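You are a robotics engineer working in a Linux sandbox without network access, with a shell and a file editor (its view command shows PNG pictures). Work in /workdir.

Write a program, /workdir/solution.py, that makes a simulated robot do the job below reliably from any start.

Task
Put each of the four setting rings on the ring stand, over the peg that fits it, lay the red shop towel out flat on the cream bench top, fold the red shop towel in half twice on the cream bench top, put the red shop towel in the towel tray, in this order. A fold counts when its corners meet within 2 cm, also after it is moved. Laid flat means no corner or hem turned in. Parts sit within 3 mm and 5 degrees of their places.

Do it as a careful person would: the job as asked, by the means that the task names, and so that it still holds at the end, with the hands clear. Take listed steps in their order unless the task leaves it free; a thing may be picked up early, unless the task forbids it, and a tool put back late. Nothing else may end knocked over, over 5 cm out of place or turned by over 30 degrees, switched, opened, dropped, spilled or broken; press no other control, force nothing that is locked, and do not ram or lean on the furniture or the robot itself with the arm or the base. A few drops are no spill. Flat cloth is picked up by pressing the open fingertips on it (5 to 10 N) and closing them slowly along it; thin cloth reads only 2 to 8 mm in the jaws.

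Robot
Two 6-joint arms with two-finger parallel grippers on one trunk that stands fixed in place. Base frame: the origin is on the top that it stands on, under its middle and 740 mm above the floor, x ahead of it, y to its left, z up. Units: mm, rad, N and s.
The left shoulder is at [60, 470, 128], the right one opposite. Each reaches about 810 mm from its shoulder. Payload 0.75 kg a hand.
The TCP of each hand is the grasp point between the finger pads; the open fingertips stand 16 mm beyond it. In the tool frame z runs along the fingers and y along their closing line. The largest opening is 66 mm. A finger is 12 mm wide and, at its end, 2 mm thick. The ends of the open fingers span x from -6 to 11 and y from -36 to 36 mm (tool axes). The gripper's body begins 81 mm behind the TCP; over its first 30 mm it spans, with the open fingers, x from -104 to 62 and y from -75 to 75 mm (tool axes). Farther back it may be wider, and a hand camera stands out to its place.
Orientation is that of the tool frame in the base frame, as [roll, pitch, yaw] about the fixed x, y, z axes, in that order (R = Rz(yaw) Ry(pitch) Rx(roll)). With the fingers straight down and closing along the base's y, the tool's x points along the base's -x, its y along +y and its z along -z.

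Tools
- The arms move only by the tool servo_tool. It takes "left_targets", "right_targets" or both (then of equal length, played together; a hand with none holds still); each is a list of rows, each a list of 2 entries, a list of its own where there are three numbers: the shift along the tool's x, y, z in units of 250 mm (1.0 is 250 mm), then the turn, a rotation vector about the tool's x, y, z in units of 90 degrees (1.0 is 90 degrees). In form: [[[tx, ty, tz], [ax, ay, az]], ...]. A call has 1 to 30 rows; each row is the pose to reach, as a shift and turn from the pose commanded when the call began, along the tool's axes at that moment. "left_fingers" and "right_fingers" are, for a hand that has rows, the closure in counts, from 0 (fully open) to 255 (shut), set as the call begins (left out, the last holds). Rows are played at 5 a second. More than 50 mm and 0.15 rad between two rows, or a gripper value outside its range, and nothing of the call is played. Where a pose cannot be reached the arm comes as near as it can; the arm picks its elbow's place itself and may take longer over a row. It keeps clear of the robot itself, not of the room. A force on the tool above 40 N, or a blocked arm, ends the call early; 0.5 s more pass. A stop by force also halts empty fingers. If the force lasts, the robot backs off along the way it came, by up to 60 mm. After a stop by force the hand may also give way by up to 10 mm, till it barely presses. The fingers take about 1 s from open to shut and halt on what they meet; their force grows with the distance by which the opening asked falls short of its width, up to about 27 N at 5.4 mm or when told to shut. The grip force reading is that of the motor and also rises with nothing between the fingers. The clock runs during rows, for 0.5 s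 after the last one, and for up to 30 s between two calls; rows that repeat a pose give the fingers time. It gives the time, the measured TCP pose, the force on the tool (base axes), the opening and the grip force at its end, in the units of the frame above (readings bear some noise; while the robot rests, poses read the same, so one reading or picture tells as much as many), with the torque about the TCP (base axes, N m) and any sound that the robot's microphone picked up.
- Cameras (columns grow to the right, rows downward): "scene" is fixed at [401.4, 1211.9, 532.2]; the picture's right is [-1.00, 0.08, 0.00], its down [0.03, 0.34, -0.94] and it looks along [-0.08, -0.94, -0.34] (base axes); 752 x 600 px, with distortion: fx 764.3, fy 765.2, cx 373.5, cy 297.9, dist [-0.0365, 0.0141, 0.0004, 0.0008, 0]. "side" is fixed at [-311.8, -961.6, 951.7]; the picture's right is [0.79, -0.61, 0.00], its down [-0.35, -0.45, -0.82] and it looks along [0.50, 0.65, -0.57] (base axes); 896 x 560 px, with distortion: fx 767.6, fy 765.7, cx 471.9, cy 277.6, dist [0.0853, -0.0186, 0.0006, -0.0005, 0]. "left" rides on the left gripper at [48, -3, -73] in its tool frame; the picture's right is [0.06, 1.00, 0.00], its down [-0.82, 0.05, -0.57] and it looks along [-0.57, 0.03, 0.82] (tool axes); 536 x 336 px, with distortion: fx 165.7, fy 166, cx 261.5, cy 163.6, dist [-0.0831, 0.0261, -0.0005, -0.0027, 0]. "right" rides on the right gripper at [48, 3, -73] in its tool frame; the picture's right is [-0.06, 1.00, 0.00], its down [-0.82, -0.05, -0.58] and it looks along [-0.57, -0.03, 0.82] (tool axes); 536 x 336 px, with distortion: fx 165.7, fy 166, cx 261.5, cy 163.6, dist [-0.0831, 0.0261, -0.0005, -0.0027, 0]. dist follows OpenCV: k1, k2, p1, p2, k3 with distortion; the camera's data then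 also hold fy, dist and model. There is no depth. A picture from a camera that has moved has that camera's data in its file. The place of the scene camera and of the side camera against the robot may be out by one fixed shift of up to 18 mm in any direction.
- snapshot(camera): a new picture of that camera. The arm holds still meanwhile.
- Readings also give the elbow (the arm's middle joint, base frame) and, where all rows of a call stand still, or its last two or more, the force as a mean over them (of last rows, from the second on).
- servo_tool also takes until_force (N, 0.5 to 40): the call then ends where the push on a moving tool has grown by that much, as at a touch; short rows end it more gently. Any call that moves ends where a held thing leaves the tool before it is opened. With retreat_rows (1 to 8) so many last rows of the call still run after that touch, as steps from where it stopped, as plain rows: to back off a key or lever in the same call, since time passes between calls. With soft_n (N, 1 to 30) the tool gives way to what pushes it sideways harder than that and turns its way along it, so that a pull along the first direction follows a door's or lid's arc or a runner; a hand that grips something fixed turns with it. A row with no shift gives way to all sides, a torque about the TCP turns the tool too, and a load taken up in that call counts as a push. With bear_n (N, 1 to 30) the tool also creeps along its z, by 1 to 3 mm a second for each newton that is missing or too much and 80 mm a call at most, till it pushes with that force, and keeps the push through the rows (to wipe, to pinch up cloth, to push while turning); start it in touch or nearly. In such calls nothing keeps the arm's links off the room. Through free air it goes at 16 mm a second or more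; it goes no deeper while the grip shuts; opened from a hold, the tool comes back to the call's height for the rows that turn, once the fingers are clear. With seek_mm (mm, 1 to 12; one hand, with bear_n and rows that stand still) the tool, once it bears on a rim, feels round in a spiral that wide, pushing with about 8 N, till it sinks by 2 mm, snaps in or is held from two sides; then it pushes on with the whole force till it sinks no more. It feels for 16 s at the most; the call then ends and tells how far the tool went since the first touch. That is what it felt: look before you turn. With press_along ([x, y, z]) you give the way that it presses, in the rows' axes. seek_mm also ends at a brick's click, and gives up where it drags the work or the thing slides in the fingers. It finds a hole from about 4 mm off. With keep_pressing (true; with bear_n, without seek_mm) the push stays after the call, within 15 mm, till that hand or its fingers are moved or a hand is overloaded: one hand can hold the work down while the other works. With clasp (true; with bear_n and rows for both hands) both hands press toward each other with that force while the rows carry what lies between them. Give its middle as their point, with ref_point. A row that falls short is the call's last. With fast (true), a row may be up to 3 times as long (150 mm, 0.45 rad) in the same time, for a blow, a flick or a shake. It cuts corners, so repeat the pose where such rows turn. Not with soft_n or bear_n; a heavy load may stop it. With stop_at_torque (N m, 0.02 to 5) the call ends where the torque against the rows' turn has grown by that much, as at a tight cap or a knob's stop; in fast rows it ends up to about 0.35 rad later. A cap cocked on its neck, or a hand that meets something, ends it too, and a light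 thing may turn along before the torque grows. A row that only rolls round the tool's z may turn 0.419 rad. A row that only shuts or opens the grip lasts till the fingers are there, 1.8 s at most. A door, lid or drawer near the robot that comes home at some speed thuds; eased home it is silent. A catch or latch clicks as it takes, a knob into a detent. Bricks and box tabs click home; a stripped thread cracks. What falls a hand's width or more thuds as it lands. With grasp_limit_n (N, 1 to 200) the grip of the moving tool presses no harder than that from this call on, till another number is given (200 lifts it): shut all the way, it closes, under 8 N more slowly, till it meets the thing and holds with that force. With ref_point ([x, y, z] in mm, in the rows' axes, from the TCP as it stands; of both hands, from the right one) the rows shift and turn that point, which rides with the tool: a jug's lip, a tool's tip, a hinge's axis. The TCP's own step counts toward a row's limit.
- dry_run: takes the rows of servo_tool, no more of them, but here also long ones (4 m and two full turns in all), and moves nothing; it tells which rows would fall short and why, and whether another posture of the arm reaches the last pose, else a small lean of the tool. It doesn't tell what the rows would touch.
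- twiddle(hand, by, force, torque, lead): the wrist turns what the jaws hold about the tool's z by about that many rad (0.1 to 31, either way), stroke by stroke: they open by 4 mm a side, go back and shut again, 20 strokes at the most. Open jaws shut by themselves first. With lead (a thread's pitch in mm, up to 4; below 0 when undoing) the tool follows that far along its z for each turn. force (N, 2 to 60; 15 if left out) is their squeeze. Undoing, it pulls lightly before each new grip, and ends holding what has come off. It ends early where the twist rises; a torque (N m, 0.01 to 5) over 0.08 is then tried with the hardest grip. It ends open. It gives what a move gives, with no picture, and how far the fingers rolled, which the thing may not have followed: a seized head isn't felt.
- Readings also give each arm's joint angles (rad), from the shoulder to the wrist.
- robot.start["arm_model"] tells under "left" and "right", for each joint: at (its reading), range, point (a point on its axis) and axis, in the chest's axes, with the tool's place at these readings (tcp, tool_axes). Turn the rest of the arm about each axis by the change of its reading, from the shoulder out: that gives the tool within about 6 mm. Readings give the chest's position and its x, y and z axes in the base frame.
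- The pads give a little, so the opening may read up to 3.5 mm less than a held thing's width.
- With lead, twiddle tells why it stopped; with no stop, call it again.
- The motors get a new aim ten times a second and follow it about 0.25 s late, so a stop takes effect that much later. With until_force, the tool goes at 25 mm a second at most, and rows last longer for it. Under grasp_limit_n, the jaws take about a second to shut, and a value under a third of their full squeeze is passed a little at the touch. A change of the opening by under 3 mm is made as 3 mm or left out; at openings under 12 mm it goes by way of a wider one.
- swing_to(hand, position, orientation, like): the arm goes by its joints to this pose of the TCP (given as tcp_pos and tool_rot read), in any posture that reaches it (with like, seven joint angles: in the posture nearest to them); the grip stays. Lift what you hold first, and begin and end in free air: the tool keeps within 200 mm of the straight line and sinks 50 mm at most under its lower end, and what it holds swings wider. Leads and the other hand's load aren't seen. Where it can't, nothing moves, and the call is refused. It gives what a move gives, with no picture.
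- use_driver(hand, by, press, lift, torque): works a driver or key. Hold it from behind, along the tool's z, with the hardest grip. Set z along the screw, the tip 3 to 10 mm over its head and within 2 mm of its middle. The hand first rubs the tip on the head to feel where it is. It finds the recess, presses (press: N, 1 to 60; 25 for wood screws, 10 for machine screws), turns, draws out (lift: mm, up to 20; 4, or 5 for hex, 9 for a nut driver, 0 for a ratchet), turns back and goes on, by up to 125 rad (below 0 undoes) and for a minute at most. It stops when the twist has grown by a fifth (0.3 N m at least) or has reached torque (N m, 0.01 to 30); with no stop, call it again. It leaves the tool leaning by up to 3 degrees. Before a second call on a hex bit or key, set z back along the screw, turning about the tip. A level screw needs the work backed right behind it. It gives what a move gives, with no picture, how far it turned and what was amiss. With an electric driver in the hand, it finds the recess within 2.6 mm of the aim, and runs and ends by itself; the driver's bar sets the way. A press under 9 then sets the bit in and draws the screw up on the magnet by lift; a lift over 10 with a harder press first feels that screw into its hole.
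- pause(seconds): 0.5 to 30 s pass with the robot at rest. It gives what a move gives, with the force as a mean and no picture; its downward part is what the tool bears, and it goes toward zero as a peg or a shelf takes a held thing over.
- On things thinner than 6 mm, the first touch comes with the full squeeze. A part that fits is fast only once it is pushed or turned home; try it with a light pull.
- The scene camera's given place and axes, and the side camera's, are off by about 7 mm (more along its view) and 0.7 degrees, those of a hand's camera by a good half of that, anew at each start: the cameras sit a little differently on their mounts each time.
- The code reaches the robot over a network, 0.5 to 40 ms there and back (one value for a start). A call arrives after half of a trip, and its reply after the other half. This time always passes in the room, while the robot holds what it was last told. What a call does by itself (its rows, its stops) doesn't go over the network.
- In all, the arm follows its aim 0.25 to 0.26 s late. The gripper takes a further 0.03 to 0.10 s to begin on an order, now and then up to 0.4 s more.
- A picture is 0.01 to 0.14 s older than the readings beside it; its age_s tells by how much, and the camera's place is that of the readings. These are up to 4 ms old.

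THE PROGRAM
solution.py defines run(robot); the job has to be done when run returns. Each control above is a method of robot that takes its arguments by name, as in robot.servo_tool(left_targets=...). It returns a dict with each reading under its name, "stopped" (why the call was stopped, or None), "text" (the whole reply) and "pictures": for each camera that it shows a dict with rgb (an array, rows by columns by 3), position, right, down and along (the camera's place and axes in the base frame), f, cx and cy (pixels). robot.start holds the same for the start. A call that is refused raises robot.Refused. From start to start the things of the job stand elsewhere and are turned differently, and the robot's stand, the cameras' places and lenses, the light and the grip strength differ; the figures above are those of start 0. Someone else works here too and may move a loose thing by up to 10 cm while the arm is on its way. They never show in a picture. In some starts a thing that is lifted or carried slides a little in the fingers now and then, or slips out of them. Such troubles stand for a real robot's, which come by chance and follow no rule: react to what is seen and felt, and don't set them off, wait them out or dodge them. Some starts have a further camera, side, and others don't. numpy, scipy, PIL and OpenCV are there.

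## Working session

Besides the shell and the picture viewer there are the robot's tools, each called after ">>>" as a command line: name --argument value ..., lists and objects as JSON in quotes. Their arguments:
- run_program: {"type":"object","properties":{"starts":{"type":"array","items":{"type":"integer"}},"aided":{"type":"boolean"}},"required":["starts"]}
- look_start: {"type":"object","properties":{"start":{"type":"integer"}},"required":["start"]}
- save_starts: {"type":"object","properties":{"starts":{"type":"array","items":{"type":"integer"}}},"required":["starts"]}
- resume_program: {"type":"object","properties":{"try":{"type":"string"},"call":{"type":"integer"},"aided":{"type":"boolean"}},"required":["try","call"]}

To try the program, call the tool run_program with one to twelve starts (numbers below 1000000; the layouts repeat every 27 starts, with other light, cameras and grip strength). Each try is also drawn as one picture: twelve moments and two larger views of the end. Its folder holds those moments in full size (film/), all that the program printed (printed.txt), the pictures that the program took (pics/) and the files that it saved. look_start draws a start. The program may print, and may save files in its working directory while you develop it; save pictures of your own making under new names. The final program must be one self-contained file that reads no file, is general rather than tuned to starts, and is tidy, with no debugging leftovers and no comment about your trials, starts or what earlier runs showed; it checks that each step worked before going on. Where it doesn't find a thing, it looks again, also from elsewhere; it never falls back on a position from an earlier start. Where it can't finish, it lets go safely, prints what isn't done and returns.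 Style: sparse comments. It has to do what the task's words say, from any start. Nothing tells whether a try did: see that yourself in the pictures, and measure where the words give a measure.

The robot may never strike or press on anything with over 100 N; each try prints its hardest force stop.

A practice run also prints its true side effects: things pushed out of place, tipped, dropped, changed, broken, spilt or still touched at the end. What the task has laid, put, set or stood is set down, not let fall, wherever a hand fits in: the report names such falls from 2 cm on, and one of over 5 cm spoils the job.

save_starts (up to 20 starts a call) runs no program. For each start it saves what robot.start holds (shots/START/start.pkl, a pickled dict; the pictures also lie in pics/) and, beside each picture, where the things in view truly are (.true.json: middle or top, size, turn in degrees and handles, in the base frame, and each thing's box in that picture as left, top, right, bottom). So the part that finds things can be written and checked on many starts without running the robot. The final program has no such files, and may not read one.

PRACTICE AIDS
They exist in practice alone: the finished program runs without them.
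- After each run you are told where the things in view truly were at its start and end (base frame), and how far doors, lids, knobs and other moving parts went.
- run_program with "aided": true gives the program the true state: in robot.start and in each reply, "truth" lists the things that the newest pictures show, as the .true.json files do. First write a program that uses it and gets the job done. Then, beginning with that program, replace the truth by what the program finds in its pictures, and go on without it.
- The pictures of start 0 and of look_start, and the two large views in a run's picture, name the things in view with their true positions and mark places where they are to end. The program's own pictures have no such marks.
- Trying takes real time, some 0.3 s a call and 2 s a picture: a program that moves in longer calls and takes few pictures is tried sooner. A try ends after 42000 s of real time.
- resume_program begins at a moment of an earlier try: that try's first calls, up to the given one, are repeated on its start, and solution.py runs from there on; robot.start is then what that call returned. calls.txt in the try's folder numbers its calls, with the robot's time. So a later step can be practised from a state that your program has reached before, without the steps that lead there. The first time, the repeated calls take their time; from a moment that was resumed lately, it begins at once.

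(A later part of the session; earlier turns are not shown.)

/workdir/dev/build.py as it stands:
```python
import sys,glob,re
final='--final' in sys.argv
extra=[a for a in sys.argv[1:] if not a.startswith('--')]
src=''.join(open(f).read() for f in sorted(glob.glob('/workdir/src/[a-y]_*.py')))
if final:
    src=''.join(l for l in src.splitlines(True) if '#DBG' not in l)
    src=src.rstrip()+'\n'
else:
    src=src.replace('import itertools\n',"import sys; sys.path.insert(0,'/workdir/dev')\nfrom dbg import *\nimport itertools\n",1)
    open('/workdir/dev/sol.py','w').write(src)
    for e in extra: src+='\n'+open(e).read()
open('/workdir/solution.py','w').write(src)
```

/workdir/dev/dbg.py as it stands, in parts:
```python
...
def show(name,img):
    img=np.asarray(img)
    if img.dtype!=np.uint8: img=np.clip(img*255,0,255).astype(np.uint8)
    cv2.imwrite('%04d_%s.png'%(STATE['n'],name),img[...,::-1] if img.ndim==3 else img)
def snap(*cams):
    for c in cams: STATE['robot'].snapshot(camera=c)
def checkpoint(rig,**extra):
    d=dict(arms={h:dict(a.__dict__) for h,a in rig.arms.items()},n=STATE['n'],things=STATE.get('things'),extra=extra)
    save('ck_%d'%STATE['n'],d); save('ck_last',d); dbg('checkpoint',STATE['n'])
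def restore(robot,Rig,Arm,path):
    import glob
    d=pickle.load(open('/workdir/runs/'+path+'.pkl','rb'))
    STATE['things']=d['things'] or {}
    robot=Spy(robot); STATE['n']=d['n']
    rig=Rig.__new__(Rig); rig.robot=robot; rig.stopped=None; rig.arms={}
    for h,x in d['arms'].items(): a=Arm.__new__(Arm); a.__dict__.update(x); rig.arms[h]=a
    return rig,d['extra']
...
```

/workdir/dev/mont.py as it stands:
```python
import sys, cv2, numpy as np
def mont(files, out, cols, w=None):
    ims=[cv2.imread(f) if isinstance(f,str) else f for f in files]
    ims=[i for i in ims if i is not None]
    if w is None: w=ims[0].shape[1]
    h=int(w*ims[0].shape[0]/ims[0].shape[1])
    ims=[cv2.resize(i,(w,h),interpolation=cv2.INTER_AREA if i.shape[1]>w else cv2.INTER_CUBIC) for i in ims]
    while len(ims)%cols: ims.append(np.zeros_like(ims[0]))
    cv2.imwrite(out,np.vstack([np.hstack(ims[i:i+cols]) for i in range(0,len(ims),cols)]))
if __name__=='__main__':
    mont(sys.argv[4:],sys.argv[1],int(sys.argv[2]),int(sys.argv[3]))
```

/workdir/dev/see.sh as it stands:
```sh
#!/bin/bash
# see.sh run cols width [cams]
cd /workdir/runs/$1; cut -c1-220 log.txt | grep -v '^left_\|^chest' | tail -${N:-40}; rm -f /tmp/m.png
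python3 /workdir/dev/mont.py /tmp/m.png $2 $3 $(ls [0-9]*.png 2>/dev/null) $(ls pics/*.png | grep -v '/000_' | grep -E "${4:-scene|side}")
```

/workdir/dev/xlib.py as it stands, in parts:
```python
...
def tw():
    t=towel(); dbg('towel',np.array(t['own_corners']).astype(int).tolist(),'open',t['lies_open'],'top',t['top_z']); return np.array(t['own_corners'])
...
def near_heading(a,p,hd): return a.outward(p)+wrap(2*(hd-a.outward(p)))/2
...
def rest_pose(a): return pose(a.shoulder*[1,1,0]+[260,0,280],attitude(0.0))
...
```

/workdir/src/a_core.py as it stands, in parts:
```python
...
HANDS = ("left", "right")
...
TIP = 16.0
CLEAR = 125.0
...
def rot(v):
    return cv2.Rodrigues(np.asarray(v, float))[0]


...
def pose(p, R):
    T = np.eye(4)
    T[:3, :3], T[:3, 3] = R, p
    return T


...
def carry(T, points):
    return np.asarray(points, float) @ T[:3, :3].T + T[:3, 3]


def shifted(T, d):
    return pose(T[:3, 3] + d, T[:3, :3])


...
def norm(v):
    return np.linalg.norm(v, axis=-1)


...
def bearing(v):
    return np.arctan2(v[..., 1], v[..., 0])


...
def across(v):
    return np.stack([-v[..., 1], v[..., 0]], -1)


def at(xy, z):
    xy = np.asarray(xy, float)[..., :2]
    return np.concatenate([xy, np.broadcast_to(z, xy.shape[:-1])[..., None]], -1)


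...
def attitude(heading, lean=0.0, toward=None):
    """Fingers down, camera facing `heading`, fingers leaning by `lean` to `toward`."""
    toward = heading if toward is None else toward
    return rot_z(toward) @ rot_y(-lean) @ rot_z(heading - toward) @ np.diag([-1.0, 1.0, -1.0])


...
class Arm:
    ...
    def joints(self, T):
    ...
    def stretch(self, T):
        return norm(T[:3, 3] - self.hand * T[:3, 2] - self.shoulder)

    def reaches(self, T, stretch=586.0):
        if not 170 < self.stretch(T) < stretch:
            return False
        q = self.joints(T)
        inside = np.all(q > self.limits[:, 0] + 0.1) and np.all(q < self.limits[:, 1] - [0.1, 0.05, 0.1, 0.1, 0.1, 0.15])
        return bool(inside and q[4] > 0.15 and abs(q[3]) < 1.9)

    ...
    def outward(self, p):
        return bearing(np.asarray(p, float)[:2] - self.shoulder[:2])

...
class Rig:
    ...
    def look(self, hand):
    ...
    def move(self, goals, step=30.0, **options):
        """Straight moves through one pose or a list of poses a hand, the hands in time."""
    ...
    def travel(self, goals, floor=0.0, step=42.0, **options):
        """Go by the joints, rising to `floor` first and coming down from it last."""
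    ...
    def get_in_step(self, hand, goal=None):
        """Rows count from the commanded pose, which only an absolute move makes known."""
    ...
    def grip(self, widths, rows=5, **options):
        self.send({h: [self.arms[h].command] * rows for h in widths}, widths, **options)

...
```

View /tmp/m.png

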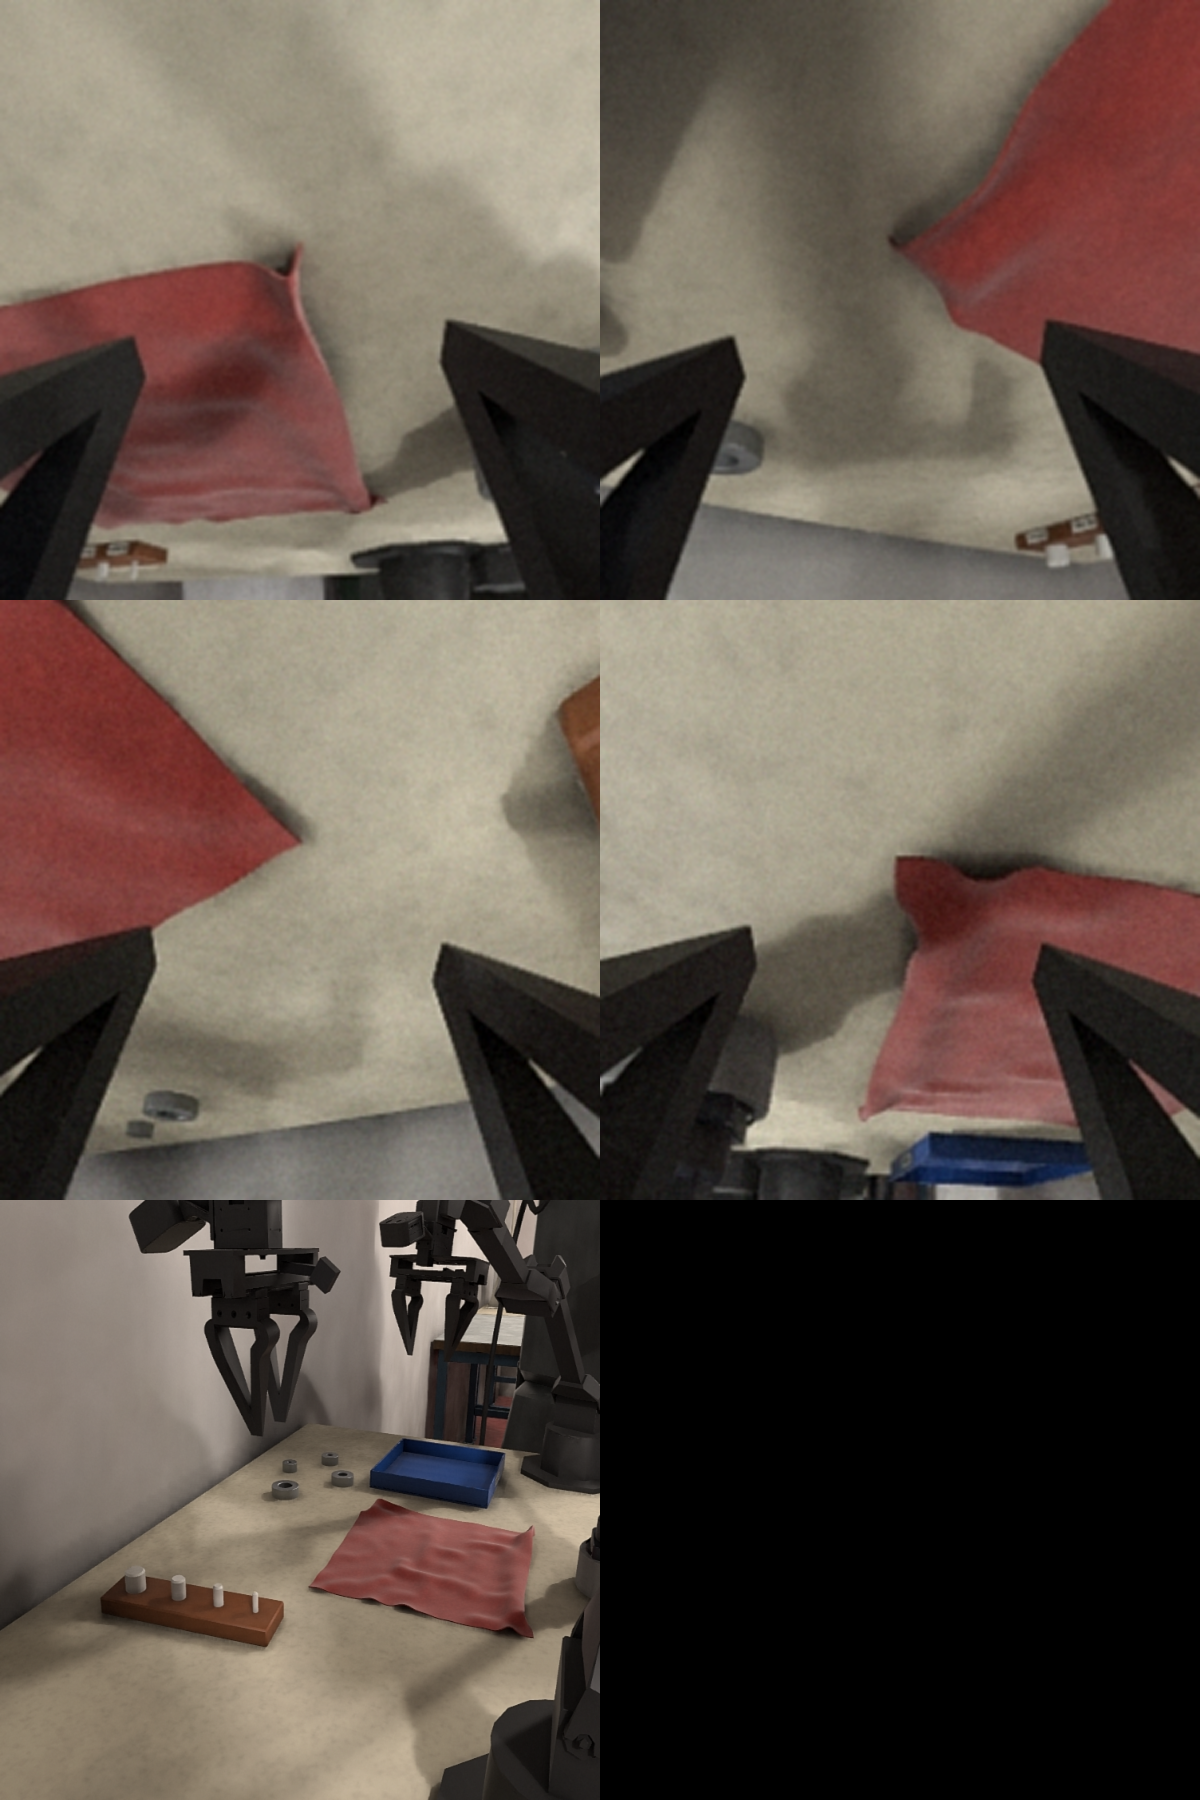

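```bash
cd /workdir/dev; cat >> xlib.py <<'E'
def resume(robot,path):
    rig,extra=restore(robot,Rig,Arm,path)
    for a in rig.arms.values(): a.rest=rest_pose(a)
    return rig,extra
def tip_pose(a,p,heading,roll=0.0):
    for l in np.arange(0,1.0,0.03):
        R=attitude(heading,l,a.outward(p))@rot([roll,0,0]); T=pose(np.array(p,float)-R[:,2]*TIP,R)
        if a.reaches(T,582): return T
    dbg('NO REACH',a.name,p,heading); return T
def pinch3(rig,S,force=7,tilt=0.05):
    """S: hand -> (edge point, inward direction, inner, outer)"""
    T={};H={};W={};M={}
    for h,(e,n,inner,outer) in S.items():
        a=rig.arms[h]; M[h]=e+n*(inner-outer)/2; W[h]=inner+outer; H[h]=near_heading(a,e,bearing(across(n)))
        y=attitude(H[h])[:2,1]; T[h]=tip_pose(a,at(M[h],0),H[h],roll=-tilt*np.sign(y@n))
    rig.travel({h:shifted(T[h],[0,0,55]) for h in S},floor=110,widths=W); rig.move({h:shifted(T[h],[0,0,20]) for h in S},step=15); rig.move({h:shifted(T[h],[0,0,8]) for h in S},step=6)
    rig.grip(W,rows=6,bear_n=force)
    for h in S: dbg('pressed',h,carry(rig.arms[h].true,[0,0,TIP])-at(M[h],0),rig.arms[h].force, 'tips z',carry(rig.arms[h].true,[[0,W[h]/2,TIP],[0,-W[h]/2,TIP]])[:,2],'y.n',T[h][:2,1]@S[h][1])
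    rig.grip({h:0 for h in S},rows=6,bear_n=force)
    for h in S: dbg('shut',h,carry(rig.arms[h].true,[0,0,TIP])-at(M[h],0),'w',rig.arms[h].width)
    return M,H
def pics(rig,name,hands=HANDS):
    for h in hands: v=rig.look(h); show(name+h,cv2.resize(v.rgb[20:260,111:411],None,fx=2,fy=2,interpolation=cv2.INTER_CUBIC))
E
cat > x_f1.py <<'E'
def run(robot):
    rig,_=resume(robot,'013_start10/ck_181'); A=rig.arms
    snap('side'); C=tw()[:,:2]+[-1.5,1]
    src={'left':C[3],'right':C[0]}; dst={'left':C[2],'right':C[1]}; u=np.array([1.0,0]); side={'left':np.array([0,-1.0]),'right':np.array([0,1.0])}
    S={h:(src[h]+side[h]*10,u,24,10) for h in HANDS}
    M,H=pinch3(rig,S); pics(rig,'a')
    for h in HANDS: rig.get_in_step(h,tip_pose(A[h],at(M[h]+u*4,20),H[h]))
    G={h:[] for h in HANDS}
    for t in np.linspace(0.15,0.93,8):
        for h in HANDS:
            a,b=M[h],dst[h]+side[h]*10-u*10; r=norm(b-a)/2
            G[h].append(tip_pose(A[h],at(a+(b-a)*(1-np.cos(np.pi*t))/2,0.8*r*np.sin(np.pi*t)),H[h]))
    rig.move({h:G[h][:4] for h in HANDS},step=20); snap('scene'); tw()
    rig.move({h:G[h][4:] for h in HANDS},step=20); snap('scene'); tw(); pics(rig,'b'); checkpoint(rig)
    rig.move({h:tip_pose(A[h],at(dst[h]+side[h]*10-u*10,7),H[h]) for h in HANDS},step=8); snap('side'); tw()
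    rig.grip({h:26 for h in HANDS}); rig.move({h:shifted(A[h].true,[0,0,50]) for h in HANDS},step=12); pics(rig,'c')
    rig.travel({h:A[h].rest for h in HANDS},floor=CLEAR); snap('scene'); tw(); checkpoint(rig)
E
cat > go.sh <<'E'
#!/bin/bash
cd /workdir/dev; cat xlib.py $1 > /tmp/x.py; python3 build.py /tmp/x.py; cd /tmp; python3 -c "import sys; sys.path.insert(0,'/workdir'); import solution"
E
chmod +x go.sh; ./go.sh x_f1.py
```

```text
(no output)
```

>>> resume_program --try "013_start10" --call 181 --aided true

```text
start 10: the program ran to its end; ended at 314 s after 24 calls; force stops 1, the hardest at 42 N; side effects: none; picture: runs/022_start10/film.png
truly, at the start (base frame, mm): ring stand middle [523.0, 306.0, 21.0], turned 7.0 degrees; tiny setting ring middle [628.0, -235.0, 8.0], turned -108.0 degrees; small setting ring middle [564.0, -315.0, 8.0], turned 28.0 degrees; middle setting ring middle [498.0, -215.0, 8.0], turned 88.0 degrees; large setting ring middle [581.0, -113.0, 8.0], turned 62.0 degrees; red shop towel middle [303.0, 429.0, 20.0], its own corners [[286.0, 424.0, 1.0], [237.0, 378.0, 16.0], [253.0, 390.0, 19.0], [338.0, 532.0, 1.0]], 22% lying open; cream bench top top [335.0, 30.0, 0.0], turned -90.0 degrees; towel tray top [320.0, -320.0, 4.0], turned -90.0 degrees; towel tray middle [320.0, -320.0, 15.0], turned -90.0 degrees
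truly, at the end (base frame, mm): ring stand middle [523.0, 306.0, 21.0], turned 7.0 degrees; tiny setting ring middle [628.0, -235.0, 8.0], turned -108.0 degrees; small setting ring middle [564.0, -315.0, 8.0], turned 28.0 degrees; middle setting ring middle [498.0, -215.0, 8.0], turned 88.0 degrees; large setting ring middle [581.0, -113.0, 8.0], turned 62.0 degrees; red shop towel middle [336.0, 39.0, 3.0], its own corners [[420.0, -121.0, 15.0], [395.0, -111.0, 1.0], [379.0, 198.0, 4.0], [418.0, 180.0, 12.0]], 53% lying open; cream bench top top [335.0, 30.0, 0.0], turned -90.0 degrees; towel tray top [319.0, -331.0, 4.0], turned -92.0 degrees; towel tray middle [319.0, -331.0, 15.0], turned -92.0 degrees
```

```bash
cd /workdir; dev/see.sh $(ls runs | tail -1) 4 450 scene
```

```text
[182 285s] towel [[115, -133, 1], [402, -128, 1], [405, 181, 3], [98, 168, 1]] open 0.92 top 17.00
[186 293s] pressed left [ 0.31 -2.07  0.83] [-0.92  1.88 12.15] tips z [1.66 0.  ] y.n 1.00
[186 293s] pressed right [-0.72  0.83  0.5 ] [-0.79 -0.76 10.73] tips z [-0.33  1.33] y.n -1.00
[187 296s] shut left [ 2.21 -0.92  1.53] w 1.70
[187 296s] shut right [-0.12  0.15  0.98] w 2.00
[193 300s] towel [[250, -129, 109], [387, -114, 1], [383, 193, 3], [243, 169, 116]] open 0.55 top 127.00
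[195 303s] towel [[388, -128, 25], [401, -114, 1], [384, 192, 4], [395, 176, 25]] open 0.44 top 39.00
[197 303s] checkpoint 197
[199 305s] towel [[390, -128, 7], [391, -116, 1], [384, 193, 1], [397, 175, 7]] open 0.45 top 27.00
[205 314s] towel [[420, -121, 15], [395, -111, 1], [379, 198, 4], [418, 180, 12]] open 0.53 top 16.00
[205 314s] checkpoint 205
```

View /tmp/m.png

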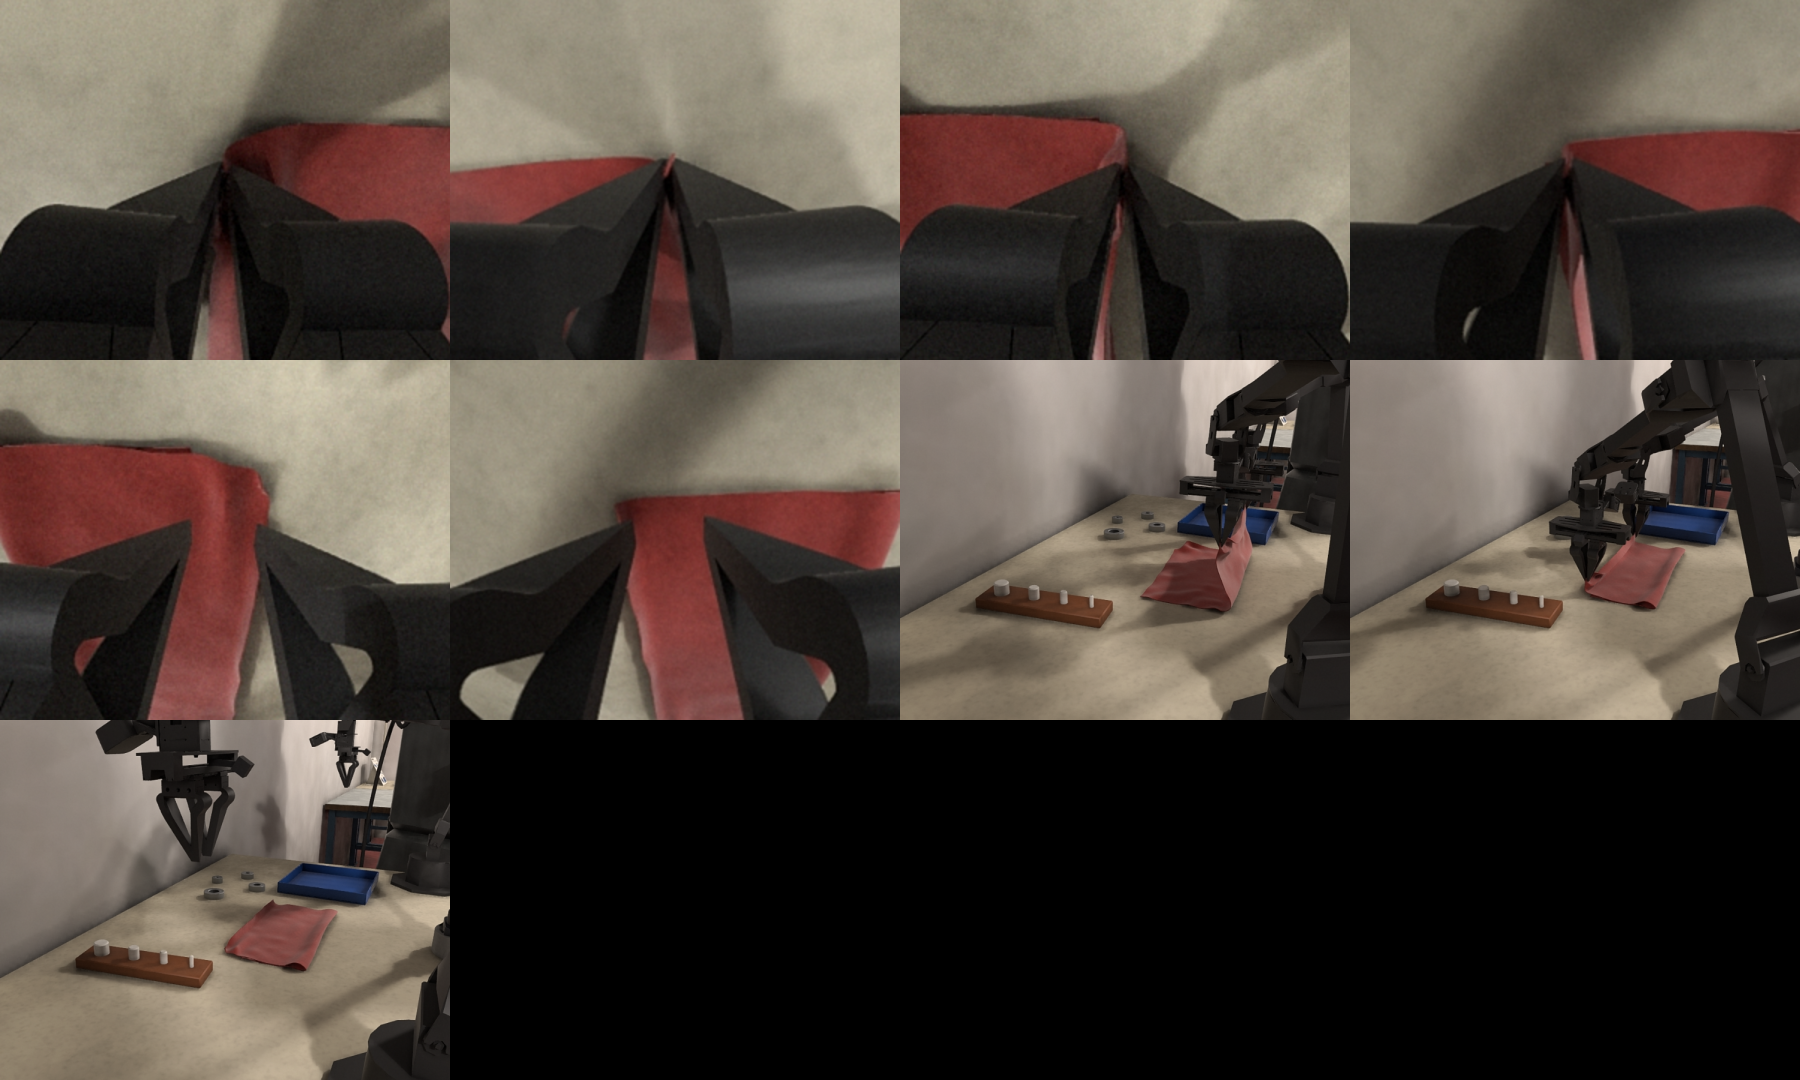

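```bash
cd /workdir/dev; cat >> xlib.py <<'E'
def tip_lean(a,p,heading,lean,toward):
    R=attitude(heading,lean,toward); T=pose(np.array(p,float)-R[:,2]*TIP,R)
    if not a.reaches(T,595): dbg('NO REACH',a.name,p,heading,a.stretch(T),a.joints(T))
    return T
def meet():
    C=tw(); dbg('meet 0-1',C[0]-C[1],'3-2',C[3]-C[2],'max all',max(norm(a-b) for a in C for b in C)); return C
E
cat > x_f1.py <<'E'
def run(robot):
    rig,_=resume(robot,'013_start10/ck_181'); A=rig.arms
    snap('side'); C=tw()[:,:2]+[-1.5,1]; INNER=17; BACK=0.65
    src={'left':C[3],'right':C[0]}; dst={'left':C[2],'right':C[1]}; u=np.array([1.0,0]); side={'left':np.array([0,-1.0]),'right':np.array([0,1.0])}
    S={h:(src[h]+side[h]*9,u,INNER,10) for h in HANDS}
    M,H=pinch3(rig,S); pics(rig,'a'); tw()
    for h in HANDS: rig.get_in_step(h,tip_pose(A[h],at(M[h]+u*4,15),H[h]))
    def arc(ts):
        G={h:[] for h in HANDS}
        for t in ts:
            for h in HANDS:
                a,b=M[h],dst[h]+side[h]*9-u*(INNER+3); r=norm(b-a)/2
                G[h].append(tip_lean(A[h],at(a+(b-a)*(1-np.cos(np.pi*t))/2,6+0.78*r*np.sin(np.pi*t)),H[h],BACK*min(1,max(0,2*t-0.5)),np.pi))
        return G
    rig.move(arc([0.15,0.26,0.37,0.48,0.6]),step=20); snap('scene'); C=tw()[:,:2]+[-1.5,1]; dst={'left':C[2],'right':C[1]}; pics(rig,'b')
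    rig.move(arc([0.7,0.8,0.9,0.95]),step=16); rig.move(arc([1.0]),step=6); snap('scene'); meet(); checkpoint(rig)
    rig.grip({h:16 for h in HANDS}); snap('side'); meet(); rig.move({h:[shifted(A[h].true,[25,0,8]),shifted(A[h].true,[40,0,50])] for h in HANDS},step=10); pics(rig,'c')
    rig.travel({h:A[h].rest for h in HANDS},floor=CLEAR); snap('scene'); meet(); checkpoint(rig)
E
./go.sh x_f1.py
```

```text
(no output)
```

>>> resume_program --try "013_start10" --call 181 --aided true

```text
start 10: the program ran to its end; ended at 314 s after 24 calls; force stops 0; side effects: none; picture: runs/023_start10/film.png
truly, at the start (base frame, mm): ring stand middle [523.0, 306.0, 21.0], turned 7.0 degrees; tiny setting ring middle [628.0, -235.0, 8.0], turned -108.0 degrees; small setting ring middle [564.0, -315.0, 8.0], turned 28.0 degrees; middle setting ring middle [498.0, -215.0, 8.0], turned 88.0 degrees; large setting ring middle [581.0, -113.0, 8.0], turned 62.0 degrees; red shop towel middle [303.0, 429.0, 20.0], its own corners [[286.0, 424.0, 1.0], [237.0, 378.0, 16.0], [253.0, 390.0, 19.0], [338.0, 532.0, 1.0]], 22% lying open; cream bench top top [335.0, 30.0, 0.0], turned -90.0 degrees; towel tray top [320.0, -320.0, 4.0], turned -90.0 degrees; towel tray middle [320.0, -320.0, 15.0], turned -90.0 degrees
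truly, at the end (base frame, mm): ring stand middle [523.0, 306.0, 21.0], turned 7.0 degrees; tiny setting ring middle [628.0, -235.0, 8.0], turned -108.0 degrees; small setting ring middle [564.0, -315.0, 8.0], turned 28.0 degrees; middle setting ring middle [498.0, -215.0, 8.0], turned 88.0 degrees; large setting ring middle [581.0, -113.0, 8.0], turned 62.0 degrees; red shop towel middle [340.0, 22.0, 3.0], its own corners [[411.0, -130.0, 22.0], [423.0, -129.0, 1.0], [412.0, 176.0, 2.0], [394.0, 172.0, 12.0]], 51% lying open; cream bench top top [335.0, 30.0, 0.0], turned -90.0 degrees; towel tray top [319.0, -331.0, 4.0], turned -92.0 degrees; towel tray middle [319.0, -331.0, 15.0], turned -92.0 degrees
```

```bash
cd /workdir; dev/see.sh $(ls runs | tail -1) 5 380 scene
```

```text
[182 285s] towel [[115, -133, 1], [402, -128, 1], [405, 181, 3], [98, 168, 1]] open 0.92 top 17.00
[186 293s] pressed left [ 0.59 -2.58  0.72] [-0.29  1.66 11.32] tips z [1.41 0.03] y.n 1.00
[186 293s] pressed right [-0.83  1.37  0.49] [-0.68 -1.45 10.52] tips z [-0.16  1.15] y.n -1.00
[187 295s] shut left [ 1.82 -1.8   1.12] w 2.00
[187 295s] shut right [2.08 0.31 1.08] w 2.00
[189 295s] towel [[120, -134, 2], [392, -132, 1], [401, 179, 3], [103, 159, 2]] open 0.93 top 16.00
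[193 301s] towel [[293, -130, 103], [391, -132, 1], [400, 178, 3], [287, 169, 112]] open 0.55 top 125.00
[198 305s] towel [[371, -133, 5], [402, -131, 1], [401, 177, 1], [383, 171, 5]] open 0.51 top 19.00
[198 305s] meet 0-1 [-31.  -2.   4.] 3-2 [-18.  -6.   4.] max all 311.47
[198 305s] checkpoint 198
[200 307s] towel [[368, -128, 14], [406, -130, 1], [405, 174, 1], [381, 169, 12]] open 0.51 top 20.00
[200 307s] meet 0-1 [-38.   2.  13.] 3-2 [-24.  -5.  11.] max all 304.54
[205 314s] towel [[411, -130, 22], [423, -129, 1], [412, 176, 2], [394, 172, 12]] open 0.51 top 22.00
[205 314s] meet 0-1 [-12.  -1.  21.] 3-2 [-18.  -4.  10.] max all 306.65
[205 314s] checkpoint 205
```

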